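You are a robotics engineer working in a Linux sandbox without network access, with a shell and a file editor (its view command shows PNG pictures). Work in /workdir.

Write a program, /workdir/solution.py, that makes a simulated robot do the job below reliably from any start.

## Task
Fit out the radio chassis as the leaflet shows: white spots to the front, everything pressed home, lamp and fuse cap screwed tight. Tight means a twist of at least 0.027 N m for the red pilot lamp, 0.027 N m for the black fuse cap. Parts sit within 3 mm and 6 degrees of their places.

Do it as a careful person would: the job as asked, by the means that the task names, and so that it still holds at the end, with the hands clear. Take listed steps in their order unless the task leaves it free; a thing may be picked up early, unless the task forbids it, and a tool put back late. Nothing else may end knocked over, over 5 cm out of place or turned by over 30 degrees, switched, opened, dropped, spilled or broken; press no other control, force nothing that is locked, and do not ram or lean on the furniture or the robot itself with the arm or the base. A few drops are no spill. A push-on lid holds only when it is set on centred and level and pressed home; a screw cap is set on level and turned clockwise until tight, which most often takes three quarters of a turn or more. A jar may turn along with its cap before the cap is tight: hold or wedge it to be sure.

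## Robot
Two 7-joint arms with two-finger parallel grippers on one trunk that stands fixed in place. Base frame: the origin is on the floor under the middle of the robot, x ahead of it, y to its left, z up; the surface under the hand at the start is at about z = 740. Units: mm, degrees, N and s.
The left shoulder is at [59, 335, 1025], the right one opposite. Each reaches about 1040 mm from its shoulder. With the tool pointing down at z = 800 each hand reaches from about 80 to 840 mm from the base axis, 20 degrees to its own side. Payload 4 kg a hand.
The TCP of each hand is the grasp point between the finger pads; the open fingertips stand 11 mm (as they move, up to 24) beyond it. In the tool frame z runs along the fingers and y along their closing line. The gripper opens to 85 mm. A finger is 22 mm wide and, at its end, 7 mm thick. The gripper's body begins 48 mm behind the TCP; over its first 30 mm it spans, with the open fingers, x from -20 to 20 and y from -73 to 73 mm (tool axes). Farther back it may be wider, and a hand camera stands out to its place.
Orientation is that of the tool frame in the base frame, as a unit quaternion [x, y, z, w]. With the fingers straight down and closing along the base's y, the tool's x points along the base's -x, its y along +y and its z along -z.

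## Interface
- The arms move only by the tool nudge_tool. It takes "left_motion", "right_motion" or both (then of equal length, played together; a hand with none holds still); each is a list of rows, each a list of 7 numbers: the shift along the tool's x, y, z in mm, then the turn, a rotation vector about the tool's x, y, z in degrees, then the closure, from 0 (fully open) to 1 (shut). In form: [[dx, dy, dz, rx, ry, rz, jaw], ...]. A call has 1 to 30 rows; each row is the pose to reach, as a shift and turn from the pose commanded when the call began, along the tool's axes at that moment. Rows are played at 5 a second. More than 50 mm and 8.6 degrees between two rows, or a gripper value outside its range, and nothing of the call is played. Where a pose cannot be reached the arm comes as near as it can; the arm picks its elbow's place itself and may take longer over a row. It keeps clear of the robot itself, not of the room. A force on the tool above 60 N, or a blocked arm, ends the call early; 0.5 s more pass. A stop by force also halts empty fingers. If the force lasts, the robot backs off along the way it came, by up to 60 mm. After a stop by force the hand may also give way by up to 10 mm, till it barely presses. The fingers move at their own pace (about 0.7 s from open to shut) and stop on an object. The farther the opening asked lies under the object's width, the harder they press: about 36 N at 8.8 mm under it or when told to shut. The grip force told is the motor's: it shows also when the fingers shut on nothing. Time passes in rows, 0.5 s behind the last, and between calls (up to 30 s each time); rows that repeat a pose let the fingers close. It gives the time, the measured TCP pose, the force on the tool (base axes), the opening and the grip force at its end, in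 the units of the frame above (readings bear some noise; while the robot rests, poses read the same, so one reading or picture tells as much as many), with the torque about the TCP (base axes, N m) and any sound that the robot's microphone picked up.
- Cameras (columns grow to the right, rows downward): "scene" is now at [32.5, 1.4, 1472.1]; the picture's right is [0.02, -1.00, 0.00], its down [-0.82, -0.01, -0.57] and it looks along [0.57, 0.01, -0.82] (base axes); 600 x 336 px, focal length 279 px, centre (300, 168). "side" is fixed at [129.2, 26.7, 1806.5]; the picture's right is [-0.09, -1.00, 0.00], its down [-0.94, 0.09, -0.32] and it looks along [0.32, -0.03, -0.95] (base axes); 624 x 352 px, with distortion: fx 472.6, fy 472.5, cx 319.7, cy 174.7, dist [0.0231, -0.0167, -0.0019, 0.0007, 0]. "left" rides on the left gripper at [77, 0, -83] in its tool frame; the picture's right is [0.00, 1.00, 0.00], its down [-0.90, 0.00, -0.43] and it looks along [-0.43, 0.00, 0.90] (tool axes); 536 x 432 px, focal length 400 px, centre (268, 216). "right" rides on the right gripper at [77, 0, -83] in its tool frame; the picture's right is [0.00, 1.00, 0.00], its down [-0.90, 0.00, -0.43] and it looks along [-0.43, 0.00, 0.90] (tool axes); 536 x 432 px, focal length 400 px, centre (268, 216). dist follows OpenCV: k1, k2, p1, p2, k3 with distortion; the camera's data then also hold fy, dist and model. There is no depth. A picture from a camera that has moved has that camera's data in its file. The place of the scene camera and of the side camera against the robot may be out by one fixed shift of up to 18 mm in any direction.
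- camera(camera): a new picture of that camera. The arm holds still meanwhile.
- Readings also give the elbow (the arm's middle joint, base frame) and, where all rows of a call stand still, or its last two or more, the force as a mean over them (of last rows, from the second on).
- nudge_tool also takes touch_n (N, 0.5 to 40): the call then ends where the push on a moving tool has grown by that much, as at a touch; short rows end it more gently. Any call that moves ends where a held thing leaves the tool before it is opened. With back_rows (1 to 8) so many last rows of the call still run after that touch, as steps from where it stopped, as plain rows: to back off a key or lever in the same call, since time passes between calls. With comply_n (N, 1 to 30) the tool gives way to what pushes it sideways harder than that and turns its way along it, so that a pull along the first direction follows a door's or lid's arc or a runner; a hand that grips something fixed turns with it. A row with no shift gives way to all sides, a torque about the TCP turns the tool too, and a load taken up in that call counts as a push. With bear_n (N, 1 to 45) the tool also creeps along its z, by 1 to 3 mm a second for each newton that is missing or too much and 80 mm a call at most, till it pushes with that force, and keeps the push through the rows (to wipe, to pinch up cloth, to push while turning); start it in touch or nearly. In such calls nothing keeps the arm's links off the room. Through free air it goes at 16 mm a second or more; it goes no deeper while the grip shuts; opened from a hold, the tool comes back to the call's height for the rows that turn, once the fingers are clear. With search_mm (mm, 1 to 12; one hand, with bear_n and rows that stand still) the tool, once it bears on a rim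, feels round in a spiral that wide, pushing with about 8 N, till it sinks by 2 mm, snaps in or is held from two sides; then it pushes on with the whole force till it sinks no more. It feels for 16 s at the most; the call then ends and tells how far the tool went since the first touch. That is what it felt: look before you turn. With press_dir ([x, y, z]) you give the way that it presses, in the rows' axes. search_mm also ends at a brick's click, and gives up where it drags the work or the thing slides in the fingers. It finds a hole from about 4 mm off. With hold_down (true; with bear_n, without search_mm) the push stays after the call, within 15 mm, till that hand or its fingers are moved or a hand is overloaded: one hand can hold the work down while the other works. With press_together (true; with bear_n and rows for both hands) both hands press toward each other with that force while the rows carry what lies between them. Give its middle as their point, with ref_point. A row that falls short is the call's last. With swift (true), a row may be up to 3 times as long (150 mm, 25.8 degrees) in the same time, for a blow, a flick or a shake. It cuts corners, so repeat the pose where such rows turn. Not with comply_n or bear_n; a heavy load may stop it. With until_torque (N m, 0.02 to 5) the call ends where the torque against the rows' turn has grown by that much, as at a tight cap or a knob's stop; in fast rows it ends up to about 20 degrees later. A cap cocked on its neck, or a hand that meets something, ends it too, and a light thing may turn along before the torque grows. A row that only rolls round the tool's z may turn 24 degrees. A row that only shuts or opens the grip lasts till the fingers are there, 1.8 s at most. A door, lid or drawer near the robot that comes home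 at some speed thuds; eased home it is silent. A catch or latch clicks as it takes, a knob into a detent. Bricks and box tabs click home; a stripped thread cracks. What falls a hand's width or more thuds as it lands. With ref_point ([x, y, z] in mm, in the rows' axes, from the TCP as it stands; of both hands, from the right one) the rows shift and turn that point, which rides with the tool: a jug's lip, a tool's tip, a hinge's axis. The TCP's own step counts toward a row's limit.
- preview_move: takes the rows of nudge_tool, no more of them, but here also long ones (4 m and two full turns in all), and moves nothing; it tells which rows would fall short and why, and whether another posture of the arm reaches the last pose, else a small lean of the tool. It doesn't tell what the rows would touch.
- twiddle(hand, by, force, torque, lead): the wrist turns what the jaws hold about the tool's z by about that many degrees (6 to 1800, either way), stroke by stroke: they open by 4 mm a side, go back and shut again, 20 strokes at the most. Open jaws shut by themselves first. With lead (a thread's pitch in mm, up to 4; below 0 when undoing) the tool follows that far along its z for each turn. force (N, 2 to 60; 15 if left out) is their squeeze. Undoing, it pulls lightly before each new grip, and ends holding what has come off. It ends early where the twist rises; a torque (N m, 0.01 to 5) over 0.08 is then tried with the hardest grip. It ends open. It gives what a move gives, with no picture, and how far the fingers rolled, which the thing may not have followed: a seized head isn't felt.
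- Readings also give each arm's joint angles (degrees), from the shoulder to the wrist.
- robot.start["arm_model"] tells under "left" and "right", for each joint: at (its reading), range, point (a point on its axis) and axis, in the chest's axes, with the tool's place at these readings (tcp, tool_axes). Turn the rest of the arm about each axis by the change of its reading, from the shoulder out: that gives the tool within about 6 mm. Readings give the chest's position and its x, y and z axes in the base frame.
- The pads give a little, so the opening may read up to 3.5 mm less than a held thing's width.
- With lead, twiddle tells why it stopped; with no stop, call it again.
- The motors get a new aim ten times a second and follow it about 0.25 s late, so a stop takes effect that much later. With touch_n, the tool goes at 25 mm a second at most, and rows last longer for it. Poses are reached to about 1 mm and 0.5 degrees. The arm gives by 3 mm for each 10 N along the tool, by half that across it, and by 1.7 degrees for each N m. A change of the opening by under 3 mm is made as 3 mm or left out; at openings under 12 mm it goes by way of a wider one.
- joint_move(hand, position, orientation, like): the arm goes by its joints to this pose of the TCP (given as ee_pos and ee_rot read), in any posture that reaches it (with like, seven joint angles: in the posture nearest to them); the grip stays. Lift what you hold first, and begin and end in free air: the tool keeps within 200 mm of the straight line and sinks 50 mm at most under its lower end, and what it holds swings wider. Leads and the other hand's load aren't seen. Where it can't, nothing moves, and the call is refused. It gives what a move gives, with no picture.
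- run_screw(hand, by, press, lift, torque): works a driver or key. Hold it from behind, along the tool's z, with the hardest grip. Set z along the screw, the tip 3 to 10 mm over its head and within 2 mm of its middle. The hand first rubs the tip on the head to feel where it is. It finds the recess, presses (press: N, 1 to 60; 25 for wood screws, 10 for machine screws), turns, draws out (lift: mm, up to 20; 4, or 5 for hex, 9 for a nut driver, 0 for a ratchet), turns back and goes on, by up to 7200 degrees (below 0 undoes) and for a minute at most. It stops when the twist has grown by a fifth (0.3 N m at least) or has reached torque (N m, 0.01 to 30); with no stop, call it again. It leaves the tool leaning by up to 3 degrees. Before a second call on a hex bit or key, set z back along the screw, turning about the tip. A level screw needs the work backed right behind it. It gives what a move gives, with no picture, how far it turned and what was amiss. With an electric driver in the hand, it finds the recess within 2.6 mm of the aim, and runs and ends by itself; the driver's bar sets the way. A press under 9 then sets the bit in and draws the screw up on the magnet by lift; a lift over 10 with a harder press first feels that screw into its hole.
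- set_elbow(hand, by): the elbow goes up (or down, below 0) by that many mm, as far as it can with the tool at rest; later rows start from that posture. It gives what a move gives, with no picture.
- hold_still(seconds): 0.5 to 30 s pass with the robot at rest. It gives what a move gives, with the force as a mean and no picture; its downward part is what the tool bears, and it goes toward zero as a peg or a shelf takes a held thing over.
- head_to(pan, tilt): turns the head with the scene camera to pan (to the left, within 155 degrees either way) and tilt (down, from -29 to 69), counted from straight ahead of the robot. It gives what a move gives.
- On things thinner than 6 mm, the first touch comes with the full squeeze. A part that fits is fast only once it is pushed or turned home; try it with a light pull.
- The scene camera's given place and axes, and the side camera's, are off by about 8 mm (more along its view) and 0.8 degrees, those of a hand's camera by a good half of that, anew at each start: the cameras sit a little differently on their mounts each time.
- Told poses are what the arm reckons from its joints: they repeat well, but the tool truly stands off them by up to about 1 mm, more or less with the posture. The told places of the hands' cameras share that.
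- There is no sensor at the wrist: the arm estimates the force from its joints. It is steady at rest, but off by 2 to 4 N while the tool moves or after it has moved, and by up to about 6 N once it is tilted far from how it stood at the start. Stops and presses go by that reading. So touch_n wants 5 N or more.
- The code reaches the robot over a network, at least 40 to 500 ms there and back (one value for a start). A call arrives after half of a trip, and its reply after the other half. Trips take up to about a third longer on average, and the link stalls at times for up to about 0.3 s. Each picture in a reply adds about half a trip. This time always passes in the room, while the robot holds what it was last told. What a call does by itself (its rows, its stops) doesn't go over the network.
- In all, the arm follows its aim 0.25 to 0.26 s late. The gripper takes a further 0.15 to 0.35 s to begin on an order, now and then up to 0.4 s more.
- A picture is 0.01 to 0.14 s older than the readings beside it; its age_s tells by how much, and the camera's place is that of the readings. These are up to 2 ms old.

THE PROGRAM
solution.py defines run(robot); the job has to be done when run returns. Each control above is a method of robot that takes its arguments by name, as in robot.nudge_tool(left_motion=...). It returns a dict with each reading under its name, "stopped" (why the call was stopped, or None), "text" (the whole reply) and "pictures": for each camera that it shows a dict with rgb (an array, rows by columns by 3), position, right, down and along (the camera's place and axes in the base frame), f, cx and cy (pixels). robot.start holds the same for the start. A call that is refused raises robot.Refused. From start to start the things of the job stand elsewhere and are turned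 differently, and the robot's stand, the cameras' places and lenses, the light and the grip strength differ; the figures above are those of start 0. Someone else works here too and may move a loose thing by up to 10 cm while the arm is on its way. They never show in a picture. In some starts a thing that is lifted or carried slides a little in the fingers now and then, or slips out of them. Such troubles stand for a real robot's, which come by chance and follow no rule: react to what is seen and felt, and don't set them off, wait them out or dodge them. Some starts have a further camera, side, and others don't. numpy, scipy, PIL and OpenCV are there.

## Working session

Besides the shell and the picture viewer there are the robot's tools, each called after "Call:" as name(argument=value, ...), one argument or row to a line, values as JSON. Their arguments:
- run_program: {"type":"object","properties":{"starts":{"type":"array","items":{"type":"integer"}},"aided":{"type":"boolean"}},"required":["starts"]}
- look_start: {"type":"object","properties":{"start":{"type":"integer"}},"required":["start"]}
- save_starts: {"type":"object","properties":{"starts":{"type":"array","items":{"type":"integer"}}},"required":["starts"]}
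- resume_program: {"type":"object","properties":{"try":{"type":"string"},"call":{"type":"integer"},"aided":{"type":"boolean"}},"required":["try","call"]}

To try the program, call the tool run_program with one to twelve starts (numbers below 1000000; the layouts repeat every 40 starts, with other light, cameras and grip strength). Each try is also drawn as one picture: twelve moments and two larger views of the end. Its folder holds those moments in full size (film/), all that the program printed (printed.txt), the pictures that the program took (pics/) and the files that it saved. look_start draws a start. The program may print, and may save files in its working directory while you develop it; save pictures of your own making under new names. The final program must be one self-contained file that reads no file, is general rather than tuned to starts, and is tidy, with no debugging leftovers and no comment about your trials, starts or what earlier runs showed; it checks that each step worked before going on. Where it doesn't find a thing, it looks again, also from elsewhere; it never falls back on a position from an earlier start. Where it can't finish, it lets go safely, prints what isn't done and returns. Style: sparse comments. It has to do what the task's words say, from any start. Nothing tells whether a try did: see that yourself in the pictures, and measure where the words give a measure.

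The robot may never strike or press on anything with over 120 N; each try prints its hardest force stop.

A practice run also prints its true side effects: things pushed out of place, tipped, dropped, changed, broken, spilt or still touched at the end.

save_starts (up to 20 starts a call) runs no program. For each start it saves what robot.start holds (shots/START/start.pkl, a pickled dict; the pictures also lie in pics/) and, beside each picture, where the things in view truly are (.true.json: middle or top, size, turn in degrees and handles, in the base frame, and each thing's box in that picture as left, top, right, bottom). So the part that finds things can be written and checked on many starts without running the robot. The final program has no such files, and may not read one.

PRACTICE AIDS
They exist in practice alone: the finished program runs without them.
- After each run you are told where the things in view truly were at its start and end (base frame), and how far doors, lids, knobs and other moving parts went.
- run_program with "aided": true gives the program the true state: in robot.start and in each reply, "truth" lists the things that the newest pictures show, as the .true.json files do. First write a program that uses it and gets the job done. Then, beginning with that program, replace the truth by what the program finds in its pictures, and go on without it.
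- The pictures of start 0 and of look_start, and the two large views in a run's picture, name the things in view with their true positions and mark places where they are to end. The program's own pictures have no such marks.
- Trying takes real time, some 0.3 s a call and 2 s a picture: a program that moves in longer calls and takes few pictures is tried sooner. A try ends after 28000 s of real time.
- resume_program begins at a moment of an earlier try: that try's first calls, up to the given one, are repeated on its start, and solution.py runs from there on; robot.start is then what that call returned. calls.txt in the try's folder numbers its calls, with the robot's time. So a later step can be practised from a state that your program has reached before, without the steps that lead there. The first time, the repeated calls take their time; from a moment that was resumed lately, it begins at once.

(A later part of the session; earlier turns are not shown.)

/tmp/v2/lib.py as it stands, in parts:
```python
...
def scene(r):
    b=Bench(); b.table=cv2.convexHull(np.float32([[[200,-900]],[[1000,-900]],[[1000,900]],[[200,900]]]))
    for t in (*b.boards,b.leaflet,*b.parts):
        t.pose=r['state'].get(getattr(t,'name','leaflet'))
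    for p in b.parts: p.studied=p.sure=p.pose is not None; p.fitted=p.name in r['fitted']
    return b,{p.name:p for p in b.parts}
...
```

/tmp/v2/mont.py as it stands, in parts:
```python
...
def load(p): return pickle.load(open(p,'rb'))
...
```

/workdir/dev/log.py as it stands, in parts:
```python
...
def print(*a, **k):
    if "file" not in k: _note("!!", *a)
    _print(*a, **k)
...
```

```bash
cd /workdir && cat src/g_scout.py && cat dev/lib.py
```

```text
# ---------------------------------------------------------------- getting about and looking

class Scout:
    """Moves the hands through free air and keeps the bench up to date from their cameras."""

    def __init__(self, robot):
        self.robot, self.bench = robot, Bench()
        self.left, self.right = self.arms = Arm(robot, "left"), Arm(robot, "right")
        self.active = None

    def travel(self, arm, goal, opening=None):
        if arm.posture(goal, 0) is None:
            raise Trouble("a pose is out of reach")
        if opening is not None and not arm.load:
            arm.jaw = float(1 - opening / 85)
        if not arm.is_at(arm.aim):
            arm.aim = arm.pose

        def room(pose):
            least = self.bench.hand_room(pose, max(arm.opening, 85 * (1 - arm.jaw)), [arm.load])
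            if arm.load:
                body = arm.load.shape.hull
                least = min(least, self.bench.room(to_world(pose @ inverse(arm.grasp), body), but=[arm.load]))
            return least

        wanted = min(room(arm.aim) - 1, room(goal) - 1, 22)
        for extra in (0, 25, 50, 80, 120, 170):
            poses = arm.route(goal, max(arm.aim[2, 3], goal[2, 3]) + extra)
            if all(room(pose) >= wanted for pose in poses):
                break
        stopped = arm.play(poses)
        if not arm.is_at(goal):
            stopped = arm.swing(goal)
        if not arm.is_at(goal):
            raise Trouble(f"the {arm.side} arm fell short: {stopped}")

    def park(self, arm):
        poses = [tool_pose((380, 620 * arm.sign, 1010), (0, 0, tilt_and_spin(arm.aim)[2] + turn))
                 for turn in (0, 60, -60, 120, -120)]
        goal = min((pose for pose in poses if arm.posture(pose) is not None), key=arm.effort)
        self.travel(arm, goal)
        if arm.is_twisted():
            arm.swing(goal)

    def use(self, arm):
        if arm is not self.active:
            self.park(self.right if arm is self.left else self.left)
            self.active = arm

    def viewpoint(self, arm, point, azimuth, seen_at):
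        """A tool pose that has the point at seen_at in its frame and the camera toward the azimuth."""
        axis = unit(np.cross(UP, arm.shoulder - point))
        for tilt, back in itertools.product((0, 8, 16, 24, 32, 42, -12, -24), (0, 40)):
            pose = tool_pose(point, (*axis[:2] * tilt, azimuth)) @ shift(*np.negative(seen_at) - back * UP)
            if arm.slack(pose) > 10 and arm.posture(pose) is not None and self.bench.hand_room(pose, 85) > 20:
                return pose
        return None

    def picture(self, arm):
        picture = self.robot.camera(camera=arm.side)["pictures"][arm.side]
        view = View(picture, arm.mount_error, arm.gain, Blocks(finger_boxes(arm.opening), arm.pose))
        if arm.mount_error.any():
            self.bench.add_table(view)
        return view

    def look_round(self, arm, point, seen_at, count):
        """Views from all sides, taken in one sweep of the wrist."""
        self.use(arm)
        sweeps = []
        for first in np.arange(0, 360 / count, 15):
            poses = [self.viewpoint(arm, point, first + i * 360 / count, seen_at) for i in range(count)]
            sweep = sorted(((arm.posture(pose)[6], pose) for pose in poses if pose is not None), key=lambda s: s[0])
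            sweeps += [sweep, sweep[::-1]] if sweep else []
        views = []
        for _, pose in min(sweeps, key=lambda s: abs(s[0][0] - arm.joints[6]) - 360 * len(s), default=[]):
            self.travel(arm, pose, 85)
            views.append(self.picture(arm))
        return views

    def look_from(self, arm, point, azimuth, seen_at, but=()):
        """A view of the point from as near to the azimuth as the arm reaches and nothing hides it."""
        self.use(arm)
        for turn in sorted(range(-165, 181, 15), key=abs):
            pose = self.viewpoint(arm, point, azimuth + turn, seen_at)
            if pose is not None and not any(solid.hides(point[None], to_world(pose, CAMERA))[0]
                                            for solid in self.bench.solids(but)):
                self.travel(arm, pose, 85)
                return self.picture(arm)
        raise Trouble("there is no place to look from")

    def overview(self):
        """Places the boards roughly from the head camera."""
        bench = self.bench
        for pan, tilt in ((0, 55), (0, 42), (25, 50), (-25, 50), (0, 68)):
            self.robot.head_to(pan=pan, tilt=tilt)
            scene = View(self.robot.camera(camera="scene")["pictures"]["scene"])
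            pose, fit = match_board(bench.chassis, [scene], (560, 0), 350, range(0, 360, 5), 6)
            sides = [match_board(bench.tray, [scene], pose[:3, 3] + [0, y, 0], 230, range(0, 180, 6), 6)
                     for y in (330, -330)]
            if fit > 0.42 and min(fit for _, fit in sides) > 0.3:
                bench.chassis.pose, bench.rack.pose, bench.tray.pose = pose, sides[0][0], sides[1][0]
                scene.correct(np.zeros(6), colour_gain(bench.chassis, [scene]))
                bench.leaflet.pose = find_leaflet([scene], bench.chassis)
                return
        raise Trouble("the chassis, the rack and the tray are not in sight")

    def calibrate(self, arm):
        """Finds, on the chassis, how the hand camera sits on its mount and how it renders colours."""
        chassis = self.bench.chassis
        for height in (150, 175, 130):
            before = chassis.pose
            views = self.look_round(arm, before[:3, 3], (0, 0, height), 4)
            views += self.look_round(arm, before[:3, 3], (-90, 0, height + 70), 2)
            yaws = bearing(before[:3, 0]) + np.arange(-12, 13, 2)
            chassis.pose, _ = match_board(chassis, views, before[:3, 3], 130, yaws, 3)
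            mount_error, chassis.pose, miss = calibrate_camera(chassis, views)
            if miss < 0.8:
                for view in views:
                    view.correct(mount_error, arm.gain)
                arm.mount_error, arm.gain = mount_error, colour_gain(chassis, views)
                return
        raise Trouble(f"the chassis is not clear in the {arm.side} hand's camera")

    def sweep(self, arm, board, count):
        """Looks over the rack or the tray, places it exactly and returns the views."""
        bench, views = self.bench, []
        for height in (290, 250, 320):
            views += self.look_round(arm, board.pose[:3, 3], (0, 0, height), count)
            yaws = bearing(board.pose[:3, 0]) + np.add.outer(np.arange(0, 360, 90), np.arange(-10, 11, 2)).ravel()
            pose, _ = match_board(board, views, board.pose[:3, 3], 120, yaws, 3, [bench.chassis])
            board.pose, support, _ = refine_board(board, pose, views, [bench.chassis])
            if support > 0.4:
                return views
        raise Trouble(f"the {board.name} is not clear in the {arm.side} hand's camera")

    def survey(self):
        bench = self.bench
        for arm in self.arms:
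            self.park(arm)
        self.overview()
        rough = bench.chassis.pose
        plugs = [part for part in bench.parts if part.kind == "plug"]
        others = [part for part in bench.parts if part.kind != "plug"]
        for arm, board, count, parts, reach in ((self.left, bench.rack, 6, plugs, 400),
                                                (self.right, bench.tray, 3, others, 260)):
            self.calibrate(arm)
            views = self.sweep(arm, board, count)
            bench.identify(parts, views, board.pose[:3, 3], reach)
        bench.leaflet.pose = shift(*np.clip((bench.chassis.pose - rough)[:2, 3], -30, 30)) @ bench.leaflet.pose
        for part in bench.parts:
            if not part.sure:
                with suppress(Trouble):
                    self.search(part)

    def nearest_arm(self, point):
        return min(self.arms, key=lambda arm: np.linalg.norm(arm.shoulder - point) - 120 * (arm is self.active))

    def search(self, part):
        """Looks for a part round where it was last, and then over the whole bench."""
        bench = self.bench
        store = bench.rack if part.kind == "plug" else bench.tray
        places = [] if part.pose is None else [(part.centre, 190, 170)]
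        places += [(store.pose[:3, 3], 290, 340), (bench.chassis.pose[:3, 3], 230, 300)]
        places += [(place, 230, 220) for place in circle(*store.pose[:3, 3], 200, 4)[0]]
        for place, height, reach in places:
            place = np.r_[place[:2], bench.ground(place)]
            views = self.look_round(self.nearest_arm(place), place, (0, 0, height), 3 if reach < 300 else 5)
            _, support, count = refine_board(store, store.pose, views, [bench.chassis])
            if support < 0.25 and count > 100:
                views += self.sweep(self.nearest_arm(store.pose[:3, 3]), store, 3)
            bench.review(views)
            bench.identify([other for other in bench.parts if not (other.sure or other.fitted)], views, place, reach)
            if part.sure:
                return
        part.pose = None
        raise Trouble("it is nowhere to be seen")

    def confirm(self, part, *views):
        """Takes the part's exact pose from close views; returns whether they show its white spot."""
        pose, merit = self.bench.recognise(part, views, part.centre, 130)
        if merit < 0.35:
            part.sure = False
            raise Trouble("it is not where it was")
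        part.is_seen_at(pose)
        if part.period != 360 or lean(pose) > 11:
            return False
        turn = find_spot(part, part.pose, views[-1], self.bench.solids([part]))
        part.pose = part.pose @ rz(turn or 0)
        return turn is not None

    def study(self, part):
        """Looks closely at a lying part, to tell its ends apart, or for the white spot of a standing one."""
        arm = self.nearest_arm(part.centre)
        if lean(part.pose) > 11:
            axis = part.pose[:3, 2]
            sides = bearing(axis * np.copysign(1, -axis[2])) + max(80 - 130 * abs(axis[2]), 35) * np.array([1, -1])
            sides = sorted(sides, key=lambda side: abs(wrap(side - bearing(arm.aim[:3, 0]))))
            self.confirm(part, *(self.look_from(arm, part.centre, side, (0, 0, 140), [part]) for side in sides))
        front, sides = bearing(-self.bench.rack.pose[:3, 1]), itertools.islice(part.sides, 6)
        while part.period == 360 and lean(part.pose) < 11:
            side = next(sides, None)
            if side is None:
                raise Trouble("its white spot is not to be seen")
            view = self.look_from(arm, to_world(part.pose, 25 * UP), front + side, (-40, 0, 135), [part])
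            if self.confirm(part, view):
                break
        part.studied = True

    def check_load(self, arm, view):
        """Corrects the grasp where the view clearly shows that the part has slid or turned in the fingers."""
        part = arm.load
        matcher, ends = self.bench.matcher(part, [view], masked=False), np.outer([0, part.shape.middle], UP)
        plumb = arm.pose @ ry(bearing(-arm.pose[2, 2::-2]))
        still = refine_part(part.shape, part.pose, [view], [], (0.5, 0.3, 0.8, 0.3, 0.5, 0.5), plumb, (4, 3, 2, 1.5))
        pads, end_on = arm.pose @ shift(z=14), abs(unit(view.eye - part.centre) @ part.pose[:3, 2]) > 0.9
        slips = [(shift(z=-drop), 0.4 if end_on else 3) for drop in (0, 4, 8, 13, 19, 26)]
        if still[1] < (0.18 if end_on else 0.3):
            slips += [(pads @ ry(droop) @ inverse(pads), 3) for droop in (-40, -26, -13, 13, 26, 40)]
        fits = [refine_part(part.shape, slip @ part.pose, [view], [], (1, 0.3, 4, 0.3, swing, 1), plumb,
                            (10, 7, 5, 3, 2, 1.5)) for slip, swing in slips]

        def slide(pose):
            return np.linalg.norm(to_world(pose, ends) - to_world(part.pose, ends), axis=1).max()

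        def merit(fit):
            return fit[1] + 2 * matcher.rate(fit[0][None], overrun=0)[0] - slide(fit[0]) / (25 if end_on else 80)

        seen, support = best = max(still, *fits, key=merit)
        if slide(seen) > 2.5 and merit(best) > merit(still) + (0.1 if support > 0.38 else 0.25):
            part.pose = seen
        turn = find_spot(part, seen, view, [], 25) if part.period == 360 and part.studied else None
        if turn is not None and abs(turn) > 2.5:
            part.pose = part.pose @ rz(turn)
        arm.grasp = inverse(part.pose) @ arm.pose

    def check_board(self, arm, board, view):
        """Follows a board in a view, or in more if it is not where it was; returns how it has moved."""
        before, solids = board.pose, self.bench.solids([self.bench.leaflet])
        board.pose, support, count = refine_board(board, before, [view], solids, (1.5, 1.5, 0.3))
        if support < 0.35 and count > 40 and board is self.bench.chassis:
            views = self.look_round(arm, before[:3, 3], (70, 0, 260), 3)
            pose, _ = match_board(board, views, before[:3, 3], 120, bearing(before[:3, 0]) + np.arange(-40, 41, 2), 3)
            board.pose, _, _ = refine_board(board, pose, views)
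        for part in self.bench.parts:
            if part.fitted:
                part.pose = self.bench.seat(part, part.home)
        return board.pose @ inverse(before)

    def inspect(self):
        """Whether every part is seen in its place; those that two looks miss count as undone again."""
        bench = self.bench
        centre = bench.chassis.pose[:3, 3]
        arm = self.nearest_arm(centre)
        views = self.look_round(arm, centre, (0, 0, 210), 3)
        for part in bench.parts:
            if bench.is_gone(part, views) and bench.is_gone(part, self.look_round(arm, part.centre, (0, 0, 160), 4)):
                part.fitted = part.sure = False
        return all(part.fitted for part in bench.parts)
import sys,pickle,glob,time,json,os
sys.path.insert(0,'/workdir/dev')
from sol import *
from mont import mont
np.set_printoptions(suppress=True,linewidth=220,precision=2)
def rec(run,i):
    d=glob.glob(f'/workdir/runs/{run}*')[0] if not os.path.isdir(run) else run
    r=pickle.load(open(f'{d}/p{i:03d}.pkl','rb')); r['pic']['rgb']=cv2.imdecode(r['pic']['rgb'],1); return r
def view(r,mount=None,gain=None):
    if r['cam'] in('scene','side'): return View(r['pic'])
    return View(r['pic'],r['mount'] if mount is None else mount,r['gain'] if gain is None else gain,Blocks(finger_boxes(r['opening']),r['pose']))
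def img(v,label='',pts=(),sc=1,raw=True):
    im=np.clip((v.raw if raw else v.rgb)[...,::-1],0,255).astype(np.uint8)
    im=cv2.resize(im,None,fx=sc,fy=sc,interpolation=cv2.INTER_CUBIC)
    for P,c in pts:
        for u in (v.project(P)+.5)*sc-.5:
            x,y=np.round(u).astype(int)
            if 0<=x<im.shape[1] and 0<=y<im.shape[0]: im[y,x]=c
    im=np.ascontiguousarray(im[::-1,::-1]) if v.fingers else im
    cv2.putText(im,str(label),(150,14),0,.5,(0,255,255),1); return im
if __name__=='__main__':
    mont([img(view(rec(sys.argv[1],int(i))),i) for i in sys.argv[4:]],int(sys.argv[2]),'/workdir/pics/m.png',float(sys.argv[3]))
NM={'black fuse cap':'fuse cap','red pilot lamp':'pilot lamp','tuning knob':'tuning knob','small radio knob':'volume knob','black crystal holder':'crystal','orange capacitor':'capacitor','green plug-in coil':'green coil','yellow plug-in coil':'yellow coil','blue plug-in coil':'blue coil','screening can':'can over the green coil','red radio valve':'red valve','gold radio valve':'gold valve','grey radio valve':'grey valve'}
def survey(run):
    o=pickle.load(open('/workdir/dev/boards.pkl','rb'))[run]; b=Bench(); V={}
    for x,p in zip(b.boards,o['boards']): x.pose=p
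    for side,ids in (('left',range(1,17)),('right',range(17,26))):
        vs=[view(rec(run,i),o[side]) for i in ids]; g=colour_gain(b.chassis,vs[:6])
        for i,v in zip(ids,vs): v.correct(o[side],g); V[i]=v
    sv=view(rec(run,0)); sv.correct(np.zeros(6),colour_gain(b.chassis,[sv])); b.leaflet.pose=find_leaflet([sv],b.chassis)
    return b,V,rec(run,0)['truth']
RUNS=sorted(glob.glob('runs/01[12]_*'))
def crop(v,p,half=45,out=240,label='',pts=()):
    p=np.array(p,float); u=v.project(p); k=out/2/(half*v.f/np.linalg.norm(p-v.eye))
    M=np.array([[-k,0,out/2+k*u[0]],[0,-k,out/2+k*u[1]]])
    im=np.clip(cv2.warpAffine(v.rgb[...,::-1]*1.25,M,(out,out),flags=cv2.INTER_CUBIC),0,255).astype(np.uint8)
    for P,c in pts:
        for q in v.project(P)@M[:,:2].T+M[:,2]:
            x,y=np.round(q).astype(int)
            if 0<=x<out and 0<=y<out: im[y,x]=c
    cv2.putText(im,str(label),(2,12),0,.4,(0,255,255),1); return im
def best_views(V,p,n,sol=()):
    p=np.array([p],float); c=[i for i,v in V.items() if v.sees(p+[[15,0,0],[-15,0,0],[0,15,0],[0,-15,0]]).all() and v.sees(p+[0,0,12],sol).all()]
    return sorted(c,key=lambda i:np.linalg.norm(V[i].eye-p))[:n]
def scene(r):
    b=Bench(); b.table=cv2.convexHull(np.float32([[[200,-900]],[[1000,-900]],[[1000,900]],[[200,900]]]))
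    for t in (*b.boards,b.leaflet,*b.parts):
        t.pose=r['state'].get(getattr(t,'name','leaflet'))
    for p in b.parts: p.studied=p.sure=p.pose is not None; p.fitted=p.name in r['fitted']
    return b,{p.name:p for p in b.parts}
_P={p.name:p for p in Bench().parts}
def truth_of(r,p,pose):
    c=to_world(pose,UP*p.shape.height/2)
    tt=[x for x in r['truth'] or [] if x['name'] in NM and _P[NM[x['name']]].colour==p.colour and _P[NM[x['name']]].shape.height==p.shape.height]
    return min(tt,key=lambda x:np.linalg.norm(c-x['centre'])) if tt else None
def recs(*runs):
    for d in sorted(sum([glob.glob(f'/workdir/runs/{a}*') for a in runs],[])):
        for f in sorted(glob.glob(d+'/p[0-9]*.pkl')):
            r=pickle.load(open(f,'rb')); r['id']=d.split('/')[-1].replace('_start','.')+'.'+f[-7:-4]; r['dir']=d; r['i']=int(f[-7:-4]); yield r
def dec(r):
    if r['pic']['rgb'].ndim<3: r['pic']['rgb']=cv2.imdecode(r['pic']['rgb'],1)
    return view(r)
def edge_pts(shape,pose,v):
    return to_world(pose,shape.edges(to_local(pose,v.eye))[0])
def first_loads(*runs):
    last=None
    for r in recs(*runs):
        if r.get('load') and r['load']!=last: yield r
        last=r.get('load')
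def dirs(*runs): return sorted(sum([glob.glob(f'/workdir/runs/{a}*') for a in runs],[]))
def bench_of(d):
    B=pickle.load(open(d+'/bench.pkl','rb')); b=Bench(); b.table=B['table']
    for t,P in zip((*b.boards,b.leaflet,*b.parts),B['poses']): t.pose=P
    for p in b.parts: p.sure=p.pose is not None
    return b,{p.name:p for p in b.parts}
def planner_for(b,layout=0):
    import types
    robot=types.SimpleNamespace(start=pickle.load(open(f'/workdir/shots/{layout}/start.pkl','rb')))
    return Planner(b,(Arm(robot,'left'),Arm(robot,'right')))
def mv(m):
    if not m: return 'NONE'
    a,b=m.part.pose@m.grasp,m.target@m.grasp
    return f"{m.part.name} {m.purpose.upper()} {m.arm.side} cost={m.cost:.0f} w={m.opening:.0f} from {a[:3,3].round()}{tilt_and_spin(a).round()} to {b[:3,3].round()}"
```

```bash
cd /workdir && cat src/e_bench.py && grep -n -i "leaflet" src/*.py
```

```text
# ---------------------------------------------------------------- the bench

EASE = ("metal", "red", "blue", "green", "yellow", "gold", "orange", "cream", "brown", "grey", "black")
COATED = {"grey valve": True, "clear valve": False}


class Bench:
    """What is known of the things on the table."""

    def __init__(self):
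        self.chassis, self.rack, self.tray = self.boards = make_boards()
        self.leaflet = make_leaflet()
        self.steps = leaflet_steps()
        self.parts = [part for step in self.steps for part in step]
        self.table = np.zeros((0, 1, 2), np.float32)

    def solids(self, but=()):
        things = (*self.boards, self.leaflet, *self.parts)
        return [thing for thing in things if thing.pose is not None and thing not in but]

    def occluders(self, part):
        return self.solids([other for other in self.parts if other is part or not (other.sure or other.fitted)])

    def hidden_share(self, part, eye):
        """How much of the part's near side other things hide from the eye."""
        facing = ((to_local(part.pose, eye) - part.shape.centres) * part.shape.normals).sum(-1) > 0
        points = to_world(part.pose, part.shape.centres[facing])
        points += 3 * unit(eye - points)
        return np.any([solid.hides(points, eye) for solid in self.occluders(part)], 0).mean()

    def room(self, points, margins=0.0, but=()):
        """The least distance from the points to the table and the things on it, if under 25."""
        points, margins = np.asarray(points), np.broadcast_to(margins, len(points))
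        least = min((points[:, 2] - TABLE - margins).min(), 25)
        for solid in self.solids(but):
            low, high = solid.bounds()
            near = ((points > low - 30) & (points < high + 30)).all(1)
            if near.any():
                least = min(least, (solid.distance(points[near]) - margins[near]).min())
        return least

    def hand_room(self, pose, opening, but=()):
        points, margins = hand_points(round(opening))
        return self.room(to_world(pose, points), margins, but)

    def ground(self, point):
        return max([TABLE] + [board.top for board in self.boards if board.covers(point)])

    def holes(self):
        return to_world(self.rack.pose, [(x, y, 0) for x, y, _ in RACK_HOLES])

    def free_places(self, part, near, count=8):
        """The nearest level places with room all round for the part."""
        radius = part.shape.height / 2 + 24
        disc = np.concatenate([circle(0, 0, 0, radius * share, 16)[0] for share in (0.3, 0.65, 1)])
        grid = level_grid(shift(*near[:2]), (360, 360), 24).reshape(-1, 3)
        places = []
        for place in sorted(grid, key=lambda place: np.linalg.norm(place[:2] - near[:2])):
            if len(places) < count and self.inset(place) > 90:
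                place = place + self.ground(place) * UP
                if (all(np.linalg.norm(place - other) > 80 for other in places)
                        and all(np.ptp(1 * board.covers(place + disc)) == 0 for board in self.boards)
                        and not self.chassis.covers(place) and self.room(place + disc + 14 * UP, but=[part]) > 12):
                    places.append(place)
        return places

    def seat(self, part, height, like=None):
        """The part's pose at a height in its socket, facing front or turned like a given pose."""
        yaw = 0 if like is None else bearing(like[:3, 0] @ self.chassis.pose[:3, :3])
        return self.chassis.pose @ shift(*part.socket, height) @ rz(yaw)

    def in_socket(self, part):
        foot = to_local(self.seat(part, part.entry), part.pose[:3, 3])
        return np.hypot(*foot[:2]) < 4 and foot[2] < -2 and lean(part.pose) < 6

    def doubt(self, point):
        """Has the loose parts near a point looked for again."""
        for part in self.parts:
            part.sure &= part.fitted or part.pose is not None and np.linalg.norm(part.centre - point) > 120

    def add_table(self, view):
        """Widens the table's known outline by the baize that the view shows."""
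        baize = cv2.findNonZero(cv2.erode(np.uint8(view.likeness("baize") > 0.85), np.ones((7, 7))))
        if baize is not None:
            points = np.float32(view.on_level(baize[::7], TABLE)[..., :2])
            points = points[np.linalg.norm(points[:, 0] - view.eye[:2], axis=-1) < 600]
            self.table = cv2.convexHull(np.r_[self.table, points]) if len(points) else self.table

    def inset(self, point):
        """How far a point lies inside the table's outline."""
        return cv2.pointPolygonTest(self.table, (float(point[0]), float(point[1])), True)

    def matcher(self, part, views, masked=True):
        fittings = [box for box in self.chassis.corners[1:] if np.linalg.norm(box.mean(0)[:2] - part.socket) > 5]
        fittings += [circle(x, y, 0, r, 8)[0] for x, y, r, _ in self.chassis.discs if part.kind != "plug"]
        bodies = [*to_world(self.chassis.pose, fittings), *to_world(self.leaflet.pose, self.leaflet.corners)]
        bodies += [to_world(other.pose, other.shape.hull) for other in self.parts
                   if other is not part and (other.sure or other.fitted)]
        bodies *= masked
        masks = [np.pad(np.ones(view.size[::-1] - 2, np.uint8), 1) for view in views]
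        for view, mask in zip(views, masks):
            for body in (*bodies, *to_world(view.fingers.pose, view.fingers.corners)):
                view.paint(mask, body, 0)
        return Matcher(part.shape, views, masks, [self.chassis])

    def resting_poses(self, part, view, pixel):
        """Ways in which the part could rest on the ray through a pixel, as (poses, manner)."""
        levels = {TABLE, *(board.top for board in self.boards)}
        for (manner, poses, anchors), level in itertools.product(part.shape.rests, levels):
            for anchor in anchors:
                place = view.on_level(pixel, level + anchor) - anchor * UP
                possible = self.inset(place) > -5 or any(board.covers(place, 60) for board in self.boards)
                if manner == "leaning":
                    possible &= any(board.covers(place, 30) and board.top > level for board in self.boards)
                elif manner == "sunk" and part.kind == "plug":
                    offset = min(place - self.holes(), key=np.linalg.norm)
                    place, possible = place - offset * (not part.shape.depth), np.linalg.norm(offset) < 25
                elif manner == "sunk":
                    possible = self.tray.covers(place)
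                if possible and self.ground(place) == level:
                    yield shift(*place) @ poses, manner

    def guesses(self, part, matcher, near, reach):
        """The likeliest resting poses at the patches of the part's colour, as (pose, manner)."""
        rated = {}
        for view, mask in zip(matcher.views, matcher.masks):
            patches = cv2.medianBlur(np.uint8(view.evidence(part.colour) * mask > 0.4), 3)
            _, _, sizes, pixels = cv2.connectedComponentsWithStats(patches)
            within = np.linalg.norm((view.on_level(pixels, TABLE + 35) - near)[:, :2], axis=1) < reach
            for i in [i for i in np.argsort(-sizes[:, 4]) if i and within[i] and sizes[i, 4] > 35][:10]:
                for poses, manner in self.resting_poses(part, view, pixels[i]):
                    place = (*(poses[0, :3, 3] // 6), len(poses), manner)
                    if place not in rated:
                        rating = matcher.rate(poses)
                        rated[place] = rating.max(), poses[rating.argmax()], manner
        best = []
        for _, pose, manner in sorted(rated.values(), key=lambda guess: -guess[0]):
            wanted = len(best) < 7 or manner == "sunk" and sum(other == "sunk" for _, other in best) < 2
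            if wanted and all(np.linalg.norm(pose - other) > 9 for other, _ in best) and self.overlap(part, pose) < 10:
                best.append((pose, manner))
        return best

    def overlap(self, part, pose):
        """How deep the part would cut into a board, unless it stands upright."""
        body = to_world(pose, part.shape.mesh[:, ::4].reshape(-1, 3))
        return 0 if lean(pose) < 11 else -self.room(body, but=[*self.parts, self.leaflet])

    def manner(self, shape, pose):
        """How a shape in the pose rests: sunk into a hole, level or leaning."""
        tilt = lean(pose)
        height = to_world(pose, shape.hull)[:, 2].min() - self.ground(to_world(pose, shape.middle * UP))
        if tilt < 4 and height < -3:
            return "sunk"
        return "level" if min(tilt, abs(tilt - shape.recline), 180 - tilt) < 4 and height < 3 else "leaning"

    def can_lean(self, part, pose):
        body = to_world(pose, part.shape.hull)
        upper = body[body[:, 2] > self.ground(to_world(pose, part.shape.middle * UP)) + 9]
        return len(upper) == 0 or self.room(upper, but=[part]) < 6 or self.chassis.covers(body).any()

    def oddness(self, part, pose):
        """How unlikely it is that the part rests in the pose."""
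        manner = self.manner(part.shape, pose)
        oddness = 0.1 * (pose[2, 2] < -0.9) + 0.06 * max(self.overlap(part, pose) - 3, 0)
        oddness += 0.08 * sum(np.linalg.norm((pose - other)[:3, 3]) < 15 for other in part.suspects[-3:])
        if manner == "leaning":
            return oddness + (0.04 if self.can_lean(part, pose) else 0.3)
        if manner == "sunk" and part.kind == "plug" and not self.chassis.covers(pose[:3, 3]):
            play = 12 if part.shape.depth else 7
            return oddness + (-0.15 if np.hypot(*(self.holes() - pose[:3, 3]).T[:2]).min() < play else 0.3)
        if manner == "sunk":
            return oddness - 0.04
        return oddness - 0.05 * pose[2, 2] * (part.kind == "push")

    def candidates(self, part, matcher, near, reach):
        """The poses of the part that are worth a close fit."""
        tries = [(*matcher.improve(pose, manner), manner) for pose, manner in self.guesses(part, matcher, near, reach)]
        tries.sort(key=lambda result: -result[1])
        poses = [pose for i, (pose, rating, manner) in enumerate(tries)
                 if i < 5 and rating > 0.6 * tries[0][1] or manner == "sunk"]
        if part.pose is not None:
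            poses = [part.pose, *poses, matcher.improve(part.pose, self.manner(part.shape, part.pose))[0]]
        for pose in poses[:3]:
            manner = self.manner(part.shape, pose)
            variants = [matcher.improve(pose, "leaning")[0]] if manner == "level" and self.can_lean(part, pose) else []
            poses += variants + [variant @ part.shape.flip for variant in (pose, *variants) if manner != "sunk"]
        if part.pose is not None and self.in_socket(part):
            poses += [self.seat(part, height, part.pose) for height in (part.home, part.entry - 5)]
        return poses

    def recognise(self, part, views, near, reach):
        """The best pose of the part where it was or within reach of a point, and its merit from 0 to 1."""
        shape, matcher, solids = part.shape, self.matcher(part, views), self.occluders(part)
        best = None, 0.0
        for pose in self.candidates(part, matcher, near, reach):
            spread = (2, 2, 2, 4, 4, 4) if self.manner(shape, pose) == "leaning" else (2, 2, 0.3, 0.6, 0.6, 4)
            pose, support = refine_part(shape, pose, views, solids, spread)
            unmoved = part.is_near(pose) or part.is_near(pose @ shape.flip) and not part.studied
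            rating = matcher.rate(pose[None])[0] + 0.42 * (unmoved and part.sure)
            merit = np.sqrt(max(rating, 0) * support) - self.oddness(part, pose)
            if part.kind == "plug" and lean(pose) > 45:
                merit *= 1 + 0.25 * pins_seen(shape, pose, views, solids)
            if part.name in COATED and is_coated(shape, pose, views, solids) not in (None, COATED[part.name]):
                merit *= 0.3
            merit -= 0.15 * np.linalg.norm((pose[:3, 3] - near)[:2] / reach) ** 4 * (not unmoved)
            if merit > best[1]:
                best = pose, merit
        return best

    def is_gone(self, part, views):
        """Whether views that ought to show the part where it was show something else."""
        covered = [other for other in self.parts if other.socket == part.socket and part.shape is CAN]
        solids = self.solids([part, *covered])
        ends = to_world(part.pose, np.outer([part.shape.middle, part.shape.height], UP))
        views = [view for view in views if view.sees(ends + 5 * UP, solids).all()]
        if not views:
            return False
        pose, support = refine_part(part.shape, part.pose, views, solids, (1.5, 1.5, 0.5, 1, 1, 2), reaches=(4, 2, 1.5))
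        return self.matcher(part, views, masked=False).rate(pose[None], overrun=0)[0] * support < 0.05

    def review(self, views):
        for part in self.parts:
            if part.sure and not part.fitted:
                part.sure = not self.is_gone(part, [v for v in views if np.linalg.norm(v.eye - part.centre) < 450])

    def identify(self, parts, views, near, reach):
        """Places those of the parts that the views show; the easy ones go first and mask the rest."""
        for part in sorted(parts, key=lambda part: (EASE.index(part.colour), -part.shape.height)):
            pose, merit = self.recognise(part, views, near, reach)
            if merit > 0.35:
                part.is_seen_at(pose)
src/a_model.py:1:"""Fits out the valve radio chassis in the order of its leaflet.
src/a_model.py:296:def leaflet_steps():
src/a_model.py:372:LEAFLET_CORNER = np.array([211, 147, 267])
src/a_model.py:386:def make_leaflet():
src/a_model.py:387:    """The leaflet's stand, posed by the middle of the sheet's lower edge."""
src/a_model.py:388:    half, depth, height = LEAFLET_CORNER
src/c_view.py:140:def find_leaflet(views, chassis):
src/c_view.py:145:    points, outward = rim[:, [0, 1, 1]] * LEAFLET_CORNER, unit(rim[:, [2, 3, 3]] * LEAFLET_CORNER)
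src/e_bench.py:14:        self.leaflet = make_leaflet()
src/e_bench.py:15:        self.steps = leaflet_steps()
src/e_bench.py:20:        things = (*self.boards, self.leaflet, *self.parts)
src/e_bench.py:98:        bodies = [*to_world(self.chassis.pose, fittings), *to_world(self.leaflet.pose, self.leaflet.corners)]
src/e_bench.py:148:        return 0 if lean(pose) < 11 else -self.room(body, but=[*self.parts, self.leaflet])
src/g_scout.py:105:                bench.leaflet.pose = find_leaflet([scene], bench.chassis)
src/g_scout.py:151:        bench.leaflet.pose = shift(*np.clip((bench.chassis.pose - rough)[:2, 3], -30, 30)) @ bench.leaflet.pose
src/g_scout.py:240:        before, solids = board.pose, self.bench.solids([self.bench.leaflet])
src/h_fit.py:26:                    raise Trouble("a step of the leaflet could not be finished")
```

```bash
cd /workdir && python -c "
import json,glob
t=json.load(open(glob.glob('shots/13/pics/*scene.true.json')[0]))
for x in (t if isinstance(t,list) else t.get('things',t)):
    print({k:x[k] for k in x if k!='box'} if isinstance(x,dict) and ('leaf' in x['name'] or 'chassis' in x['name']) else x['name'])
"; ls runs | tail -30; ls runs/023_start1053 | head -50 | tr '\n' ' '; cat dev/log.py
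```

```text
{'name': 'radio chassis', 'centre': [577.0, -162.0, 793.0], 'size': [320.0, 200.0, 106.0], 'yaw': -4.0, 'tilt': 0, 'foot_top_z': [740.0, 846.0]}
black fuse cap
red pilot lamp
tuning knob
small radio knob
small radio knob
black crystal holder
orange capacitor
green plug-in coil
yellow plug-in coil
blue plug-in coil
screening can
screening can
screening can
red radio valve
gold radio valve
019_start229
019_start231
019_start250
019_start251
020_start1004
020_start1007
020_start1009
020_start1013
020_start1016
020_start1023
020_start1027
020_start1032
020_start1034
020_start1035
020_start1037
020_start1038
021_start1013
022_start1013
023_start1040
023_start1042
023_start1044
023_start1046
023_start1052
023_start1053
023_start1062
023_start1064
023_start1070
023_start1073
023_start1076
023_start1079
bench.pkl calls.txt film film.png log.txt p000.pkl p001.pkl p002.pkl p003.pkl p004.pkl p005.pkl p006.pkl p007.pkl p008.pkl p009.pkl p010.pkl p011.pkl p012.pkl p013.pkl p014.pkl p015.pkl p016.pkl p017.pkl p018.pkl p019.pkl p020.pkl p021.pkl p022.pkl p023.pkl p024.pkl p025.pkl p026.pkl p027.pkl p028.pkl p029.pkl p030.pkl p031.pkl p032.pkl p033.pkl p034.pkl p035.pkl p036.pkl p037.pkl p038.pkl p039.pkl p040.pkl p041.pkl p042.pkl p043.pkl p044.pkl 

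# ---- dev hook: logging
import pickle as _pk, time as _tm
_LOG = {"pics": 0, "t0": _tm.time(), "n": 0, "arms": {}}
np.set_printoptions(suppress=True, linewidth=250)
def _note(*text):
    with open("log.txt", "a") as f: print(*text, file=f)
class _Spy:
    def __init__(self, robot):
        self._r = robot; self.start = robot.start; self.Refused = robot.Refused
    def __getattr__(self, tool):
        def go(**kw):
            _LOG["n"] += 1
            try:
                r = getattr(self._r, tool)(**kw)
            except self._r.Refused as e:
                _note(f"#{_LOG['n']} REFUSED {tool} {e}"); raise
            if tool == "camera":
                cam = kw["camera"]; arm = _LOG["arms"].get(cam); b = _LOG.get("bench")
                pic = dict(r["pictures"][cam]); pic["rgb"] = cv2.imencode(".png", np.asarray(pic["rgb"]))[1]
                rec = dict(pic=pic, cam=cam, truth=r.get("truth"), call=_LOG["n"], state={getattr(t, "name", "leaflet"): t.pose for t in b.solids()} if b else {},
                           fitted=[p.name for p in b.parts if p.fitted] if b else [])
                if arm: rec.update(pose=arm.pose, opening=arm.opening, mount=arm.mount_error, gain=arm.gain, load=arm.load and arm.load.name, grasp=arm.grasp)
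                _pk.dump(rec, open(f"p{_LOG['pics']:03d}.pkl", "wb"))
                _note(f"#{_LOG['n']} PIC{_LOG['pics']} {cam}"); _LOG["pics"] += 1
                if r.get("truth"): _LOG["truth"] = r["truth"]
                return r
            side = kw.get("hand") or ("left" if "left_motion" in kw else "right")
            if side + "_ee_pos" not in r:
                _note(f"#{_LOG['n']} {tool} {r.get('text')}"); return r
            opts = {k: v for k, v in kw.items() if not k.endswith("_motion") and k not in ("like", "position", "orientation", "hand", "press_dir", "ref_point")}
            pose = shift(*r[side + "_ee_pos"]); pose[:3, :3] = Rotation.from_quat(r[side + "_ee_rot"]).as_matrix()
            f = lambda v, d=0: ",".join(f"{x:.{d}f}" for x in v)
            _LOG["clock"] = r["clock"]
            _note(f"#{_LOG['n']} t={r['clock']:.0f} {side[0]} {tool[:5]}{len(kw.get(side + '_motion', []))} {opts or ''} p={f(pose[:3,3],1)} a={f(tilt_and_spin(pose))} w={r[side+'_grip_width']:.1f} F={f(r[side+'_force'])} q={f(r[side+'_joint angles'])} {r.get('heard') or ''} {str(r['stopped'] or '').replace('the force on the tool changed by as much as w', 'TOUCH|').split('|')[0][:150]} {[v for k, v in r.items() if 'since the first' in k or k == 'fingers rolled'] or ''}")
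            return r
        return go
_ainit, _binit = Arm.__init__, Bench.__init__
def _a(self, robot, side):
    _ainit(self, robot, side); _LOG["arms"][side] = self
def _b(self):
    _binit(self); _LOG["bench"] = self
Arm.__init__, Bench.__init__ = _a, _b
_NM = {'black fuse cap':'fuse cap','red pilot lamp':'pilot lamp','tuning knob':'tuning knob','small radio knob':'volume knob','black crystal holder':'crystal','orange capacitor':'capacitor','green plug-in coil':'green coil','yellow plug-in coil':'yellow coil','blue plug-in coil':'blue coil','screening can':'can over the green coil','red radio valve':'red valve','gold radio valve':'gold valve','grey radio valve':'grey valve','clear radio valve':'clear valve'}
def _err(part, pose):
    if pose is None or "truth" not in _LOG: return ""
    P = {p.name: p for p in _LOG["bench"].parts}; c = to_world(pose, UP * part.shape.height / 2)
    tt = [x for x in _LOG["truth"] if x["name"] in _NM and P[_NM[x["name"]]].shape is part.shape]
    if not tt: return "T?"
    x = min(tt, key=lambda x: np.linalg.norm(c - x["centre"]))
    return f"err={(c - x['centre']).round(1)} tilt={lean(pose):.0f}/{x['tilt']} yaw={bearing(pose[:3, 0]):.0f}/{x.get('yaw')}"
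def _hook(cls, name, after):
    if not hasattr(cls, name): return
    inner = getattr(cls, name)
    def outer(*a, **k):
        t = _tm.process_time(); r = inner(*a, **k)
        text = after(r, *a, **k)
        if text: _note("   ", name, text, f"({_tm.process_time() - t:.1f}s)")
        return r
    setattr(cls, name, outer)
_hook(Bench, "recognise", lambda r, b, part, views, *a, **k: f"{part.name} n={len(views)} merit={r[1]:.2f} " + (f"at={r[0][:3,3].round()} lean={lean(r[0]):.0f} " if r[0] is not None else "") + _err(part, r[0]))
def _move(m):
    if not m: return "NONE"
    a, b = m.part.pose @ m.grasp, m.target @ m.grasp
    return f"{m.part.name} {m.purpose.upper()} {m.arm.side} cost={m.cost:.0f} w={m.width:.0f}/{m.opening:.0f} tips={to_world(m.grasp, UP * tip_length(m.width)).round()} from {a[:3,3].round()}{tilt_and_spin(a).round()} to {b[:3,3].round()}{tilt_and_spin(b).round()}"
_hook(Planner, "plan", lambda r, *a: _move(r))
_hook(Planner, "make_room", lambda r, *a: _move(r))
_hook(Fitter, "stroke", lambda r, *a: f"twist={r:.3f}")
_hook(Bench, "is_gone", lambda r, b, part, v: r and part.name)
def _bench(r, s):
    b = s.bench; _pk.dump(dict(poses=[t.pose for t in (*b.boards, b.leaflet, *b.parts)], table=b.table), open("bench.pkl", "wb"))
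_hook(Scout, "survey", _bench)
_cl = Scout.check_load
def _check_load(s, arm, view):
    before = arm.load.pose; r = _cl(s, arm, view); p = arm.load
    d = (p.pose - before)[:3, 3] @ arm.pose[:3, :3]; t = Rotation.from_matrix((p.pose @ inverse(before))[:3, :3]).as_rotvec(degrees=True) @ arm.pose[:3, :3]
    _note("    load", p.name, "foot moved", d.round(1), "turned", t.round(1), _err(p, p.pose)); return r
Scout.check_load = _check_load
_rb, _fs = refine_board, find_spot
def refine_board(board, pose, *a):
    r = _rb(board, pose, *a); d = inverse(pose) @ r[0]
    _note("    board", board.name, d[:2, 3].round(1), round(bearing(d[:, 0]), 2), f"support={r[1]:.2f} n={r[2]}"); return r
def find_spot(part, *a):
    r = _fs(part, *a); _note("    spot", part.name, r if r is None else round(r, 1)); return r
_print = print
def print(*a, **k):
    if "file" not in k: _note("!!", *a)
    _print(*a, **k)
_cal = calibrate_camera
def calibrate_camera(*a):
    r = _cal(*a); _note("    calibrate", r[0].round(2), r[1][:2, 3].round(1), round(bearing(r[1][:3, 0]), 2), round(r[2], 2)); return r
_run = run
def run(robot):
    try:
        _run(_Spy(robot))
    finally:
        print("real", round(_tm.time() - _LOG["t0"]), "cpu", round(_tm.process_time()), "pics", _LOG["pics"])
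```

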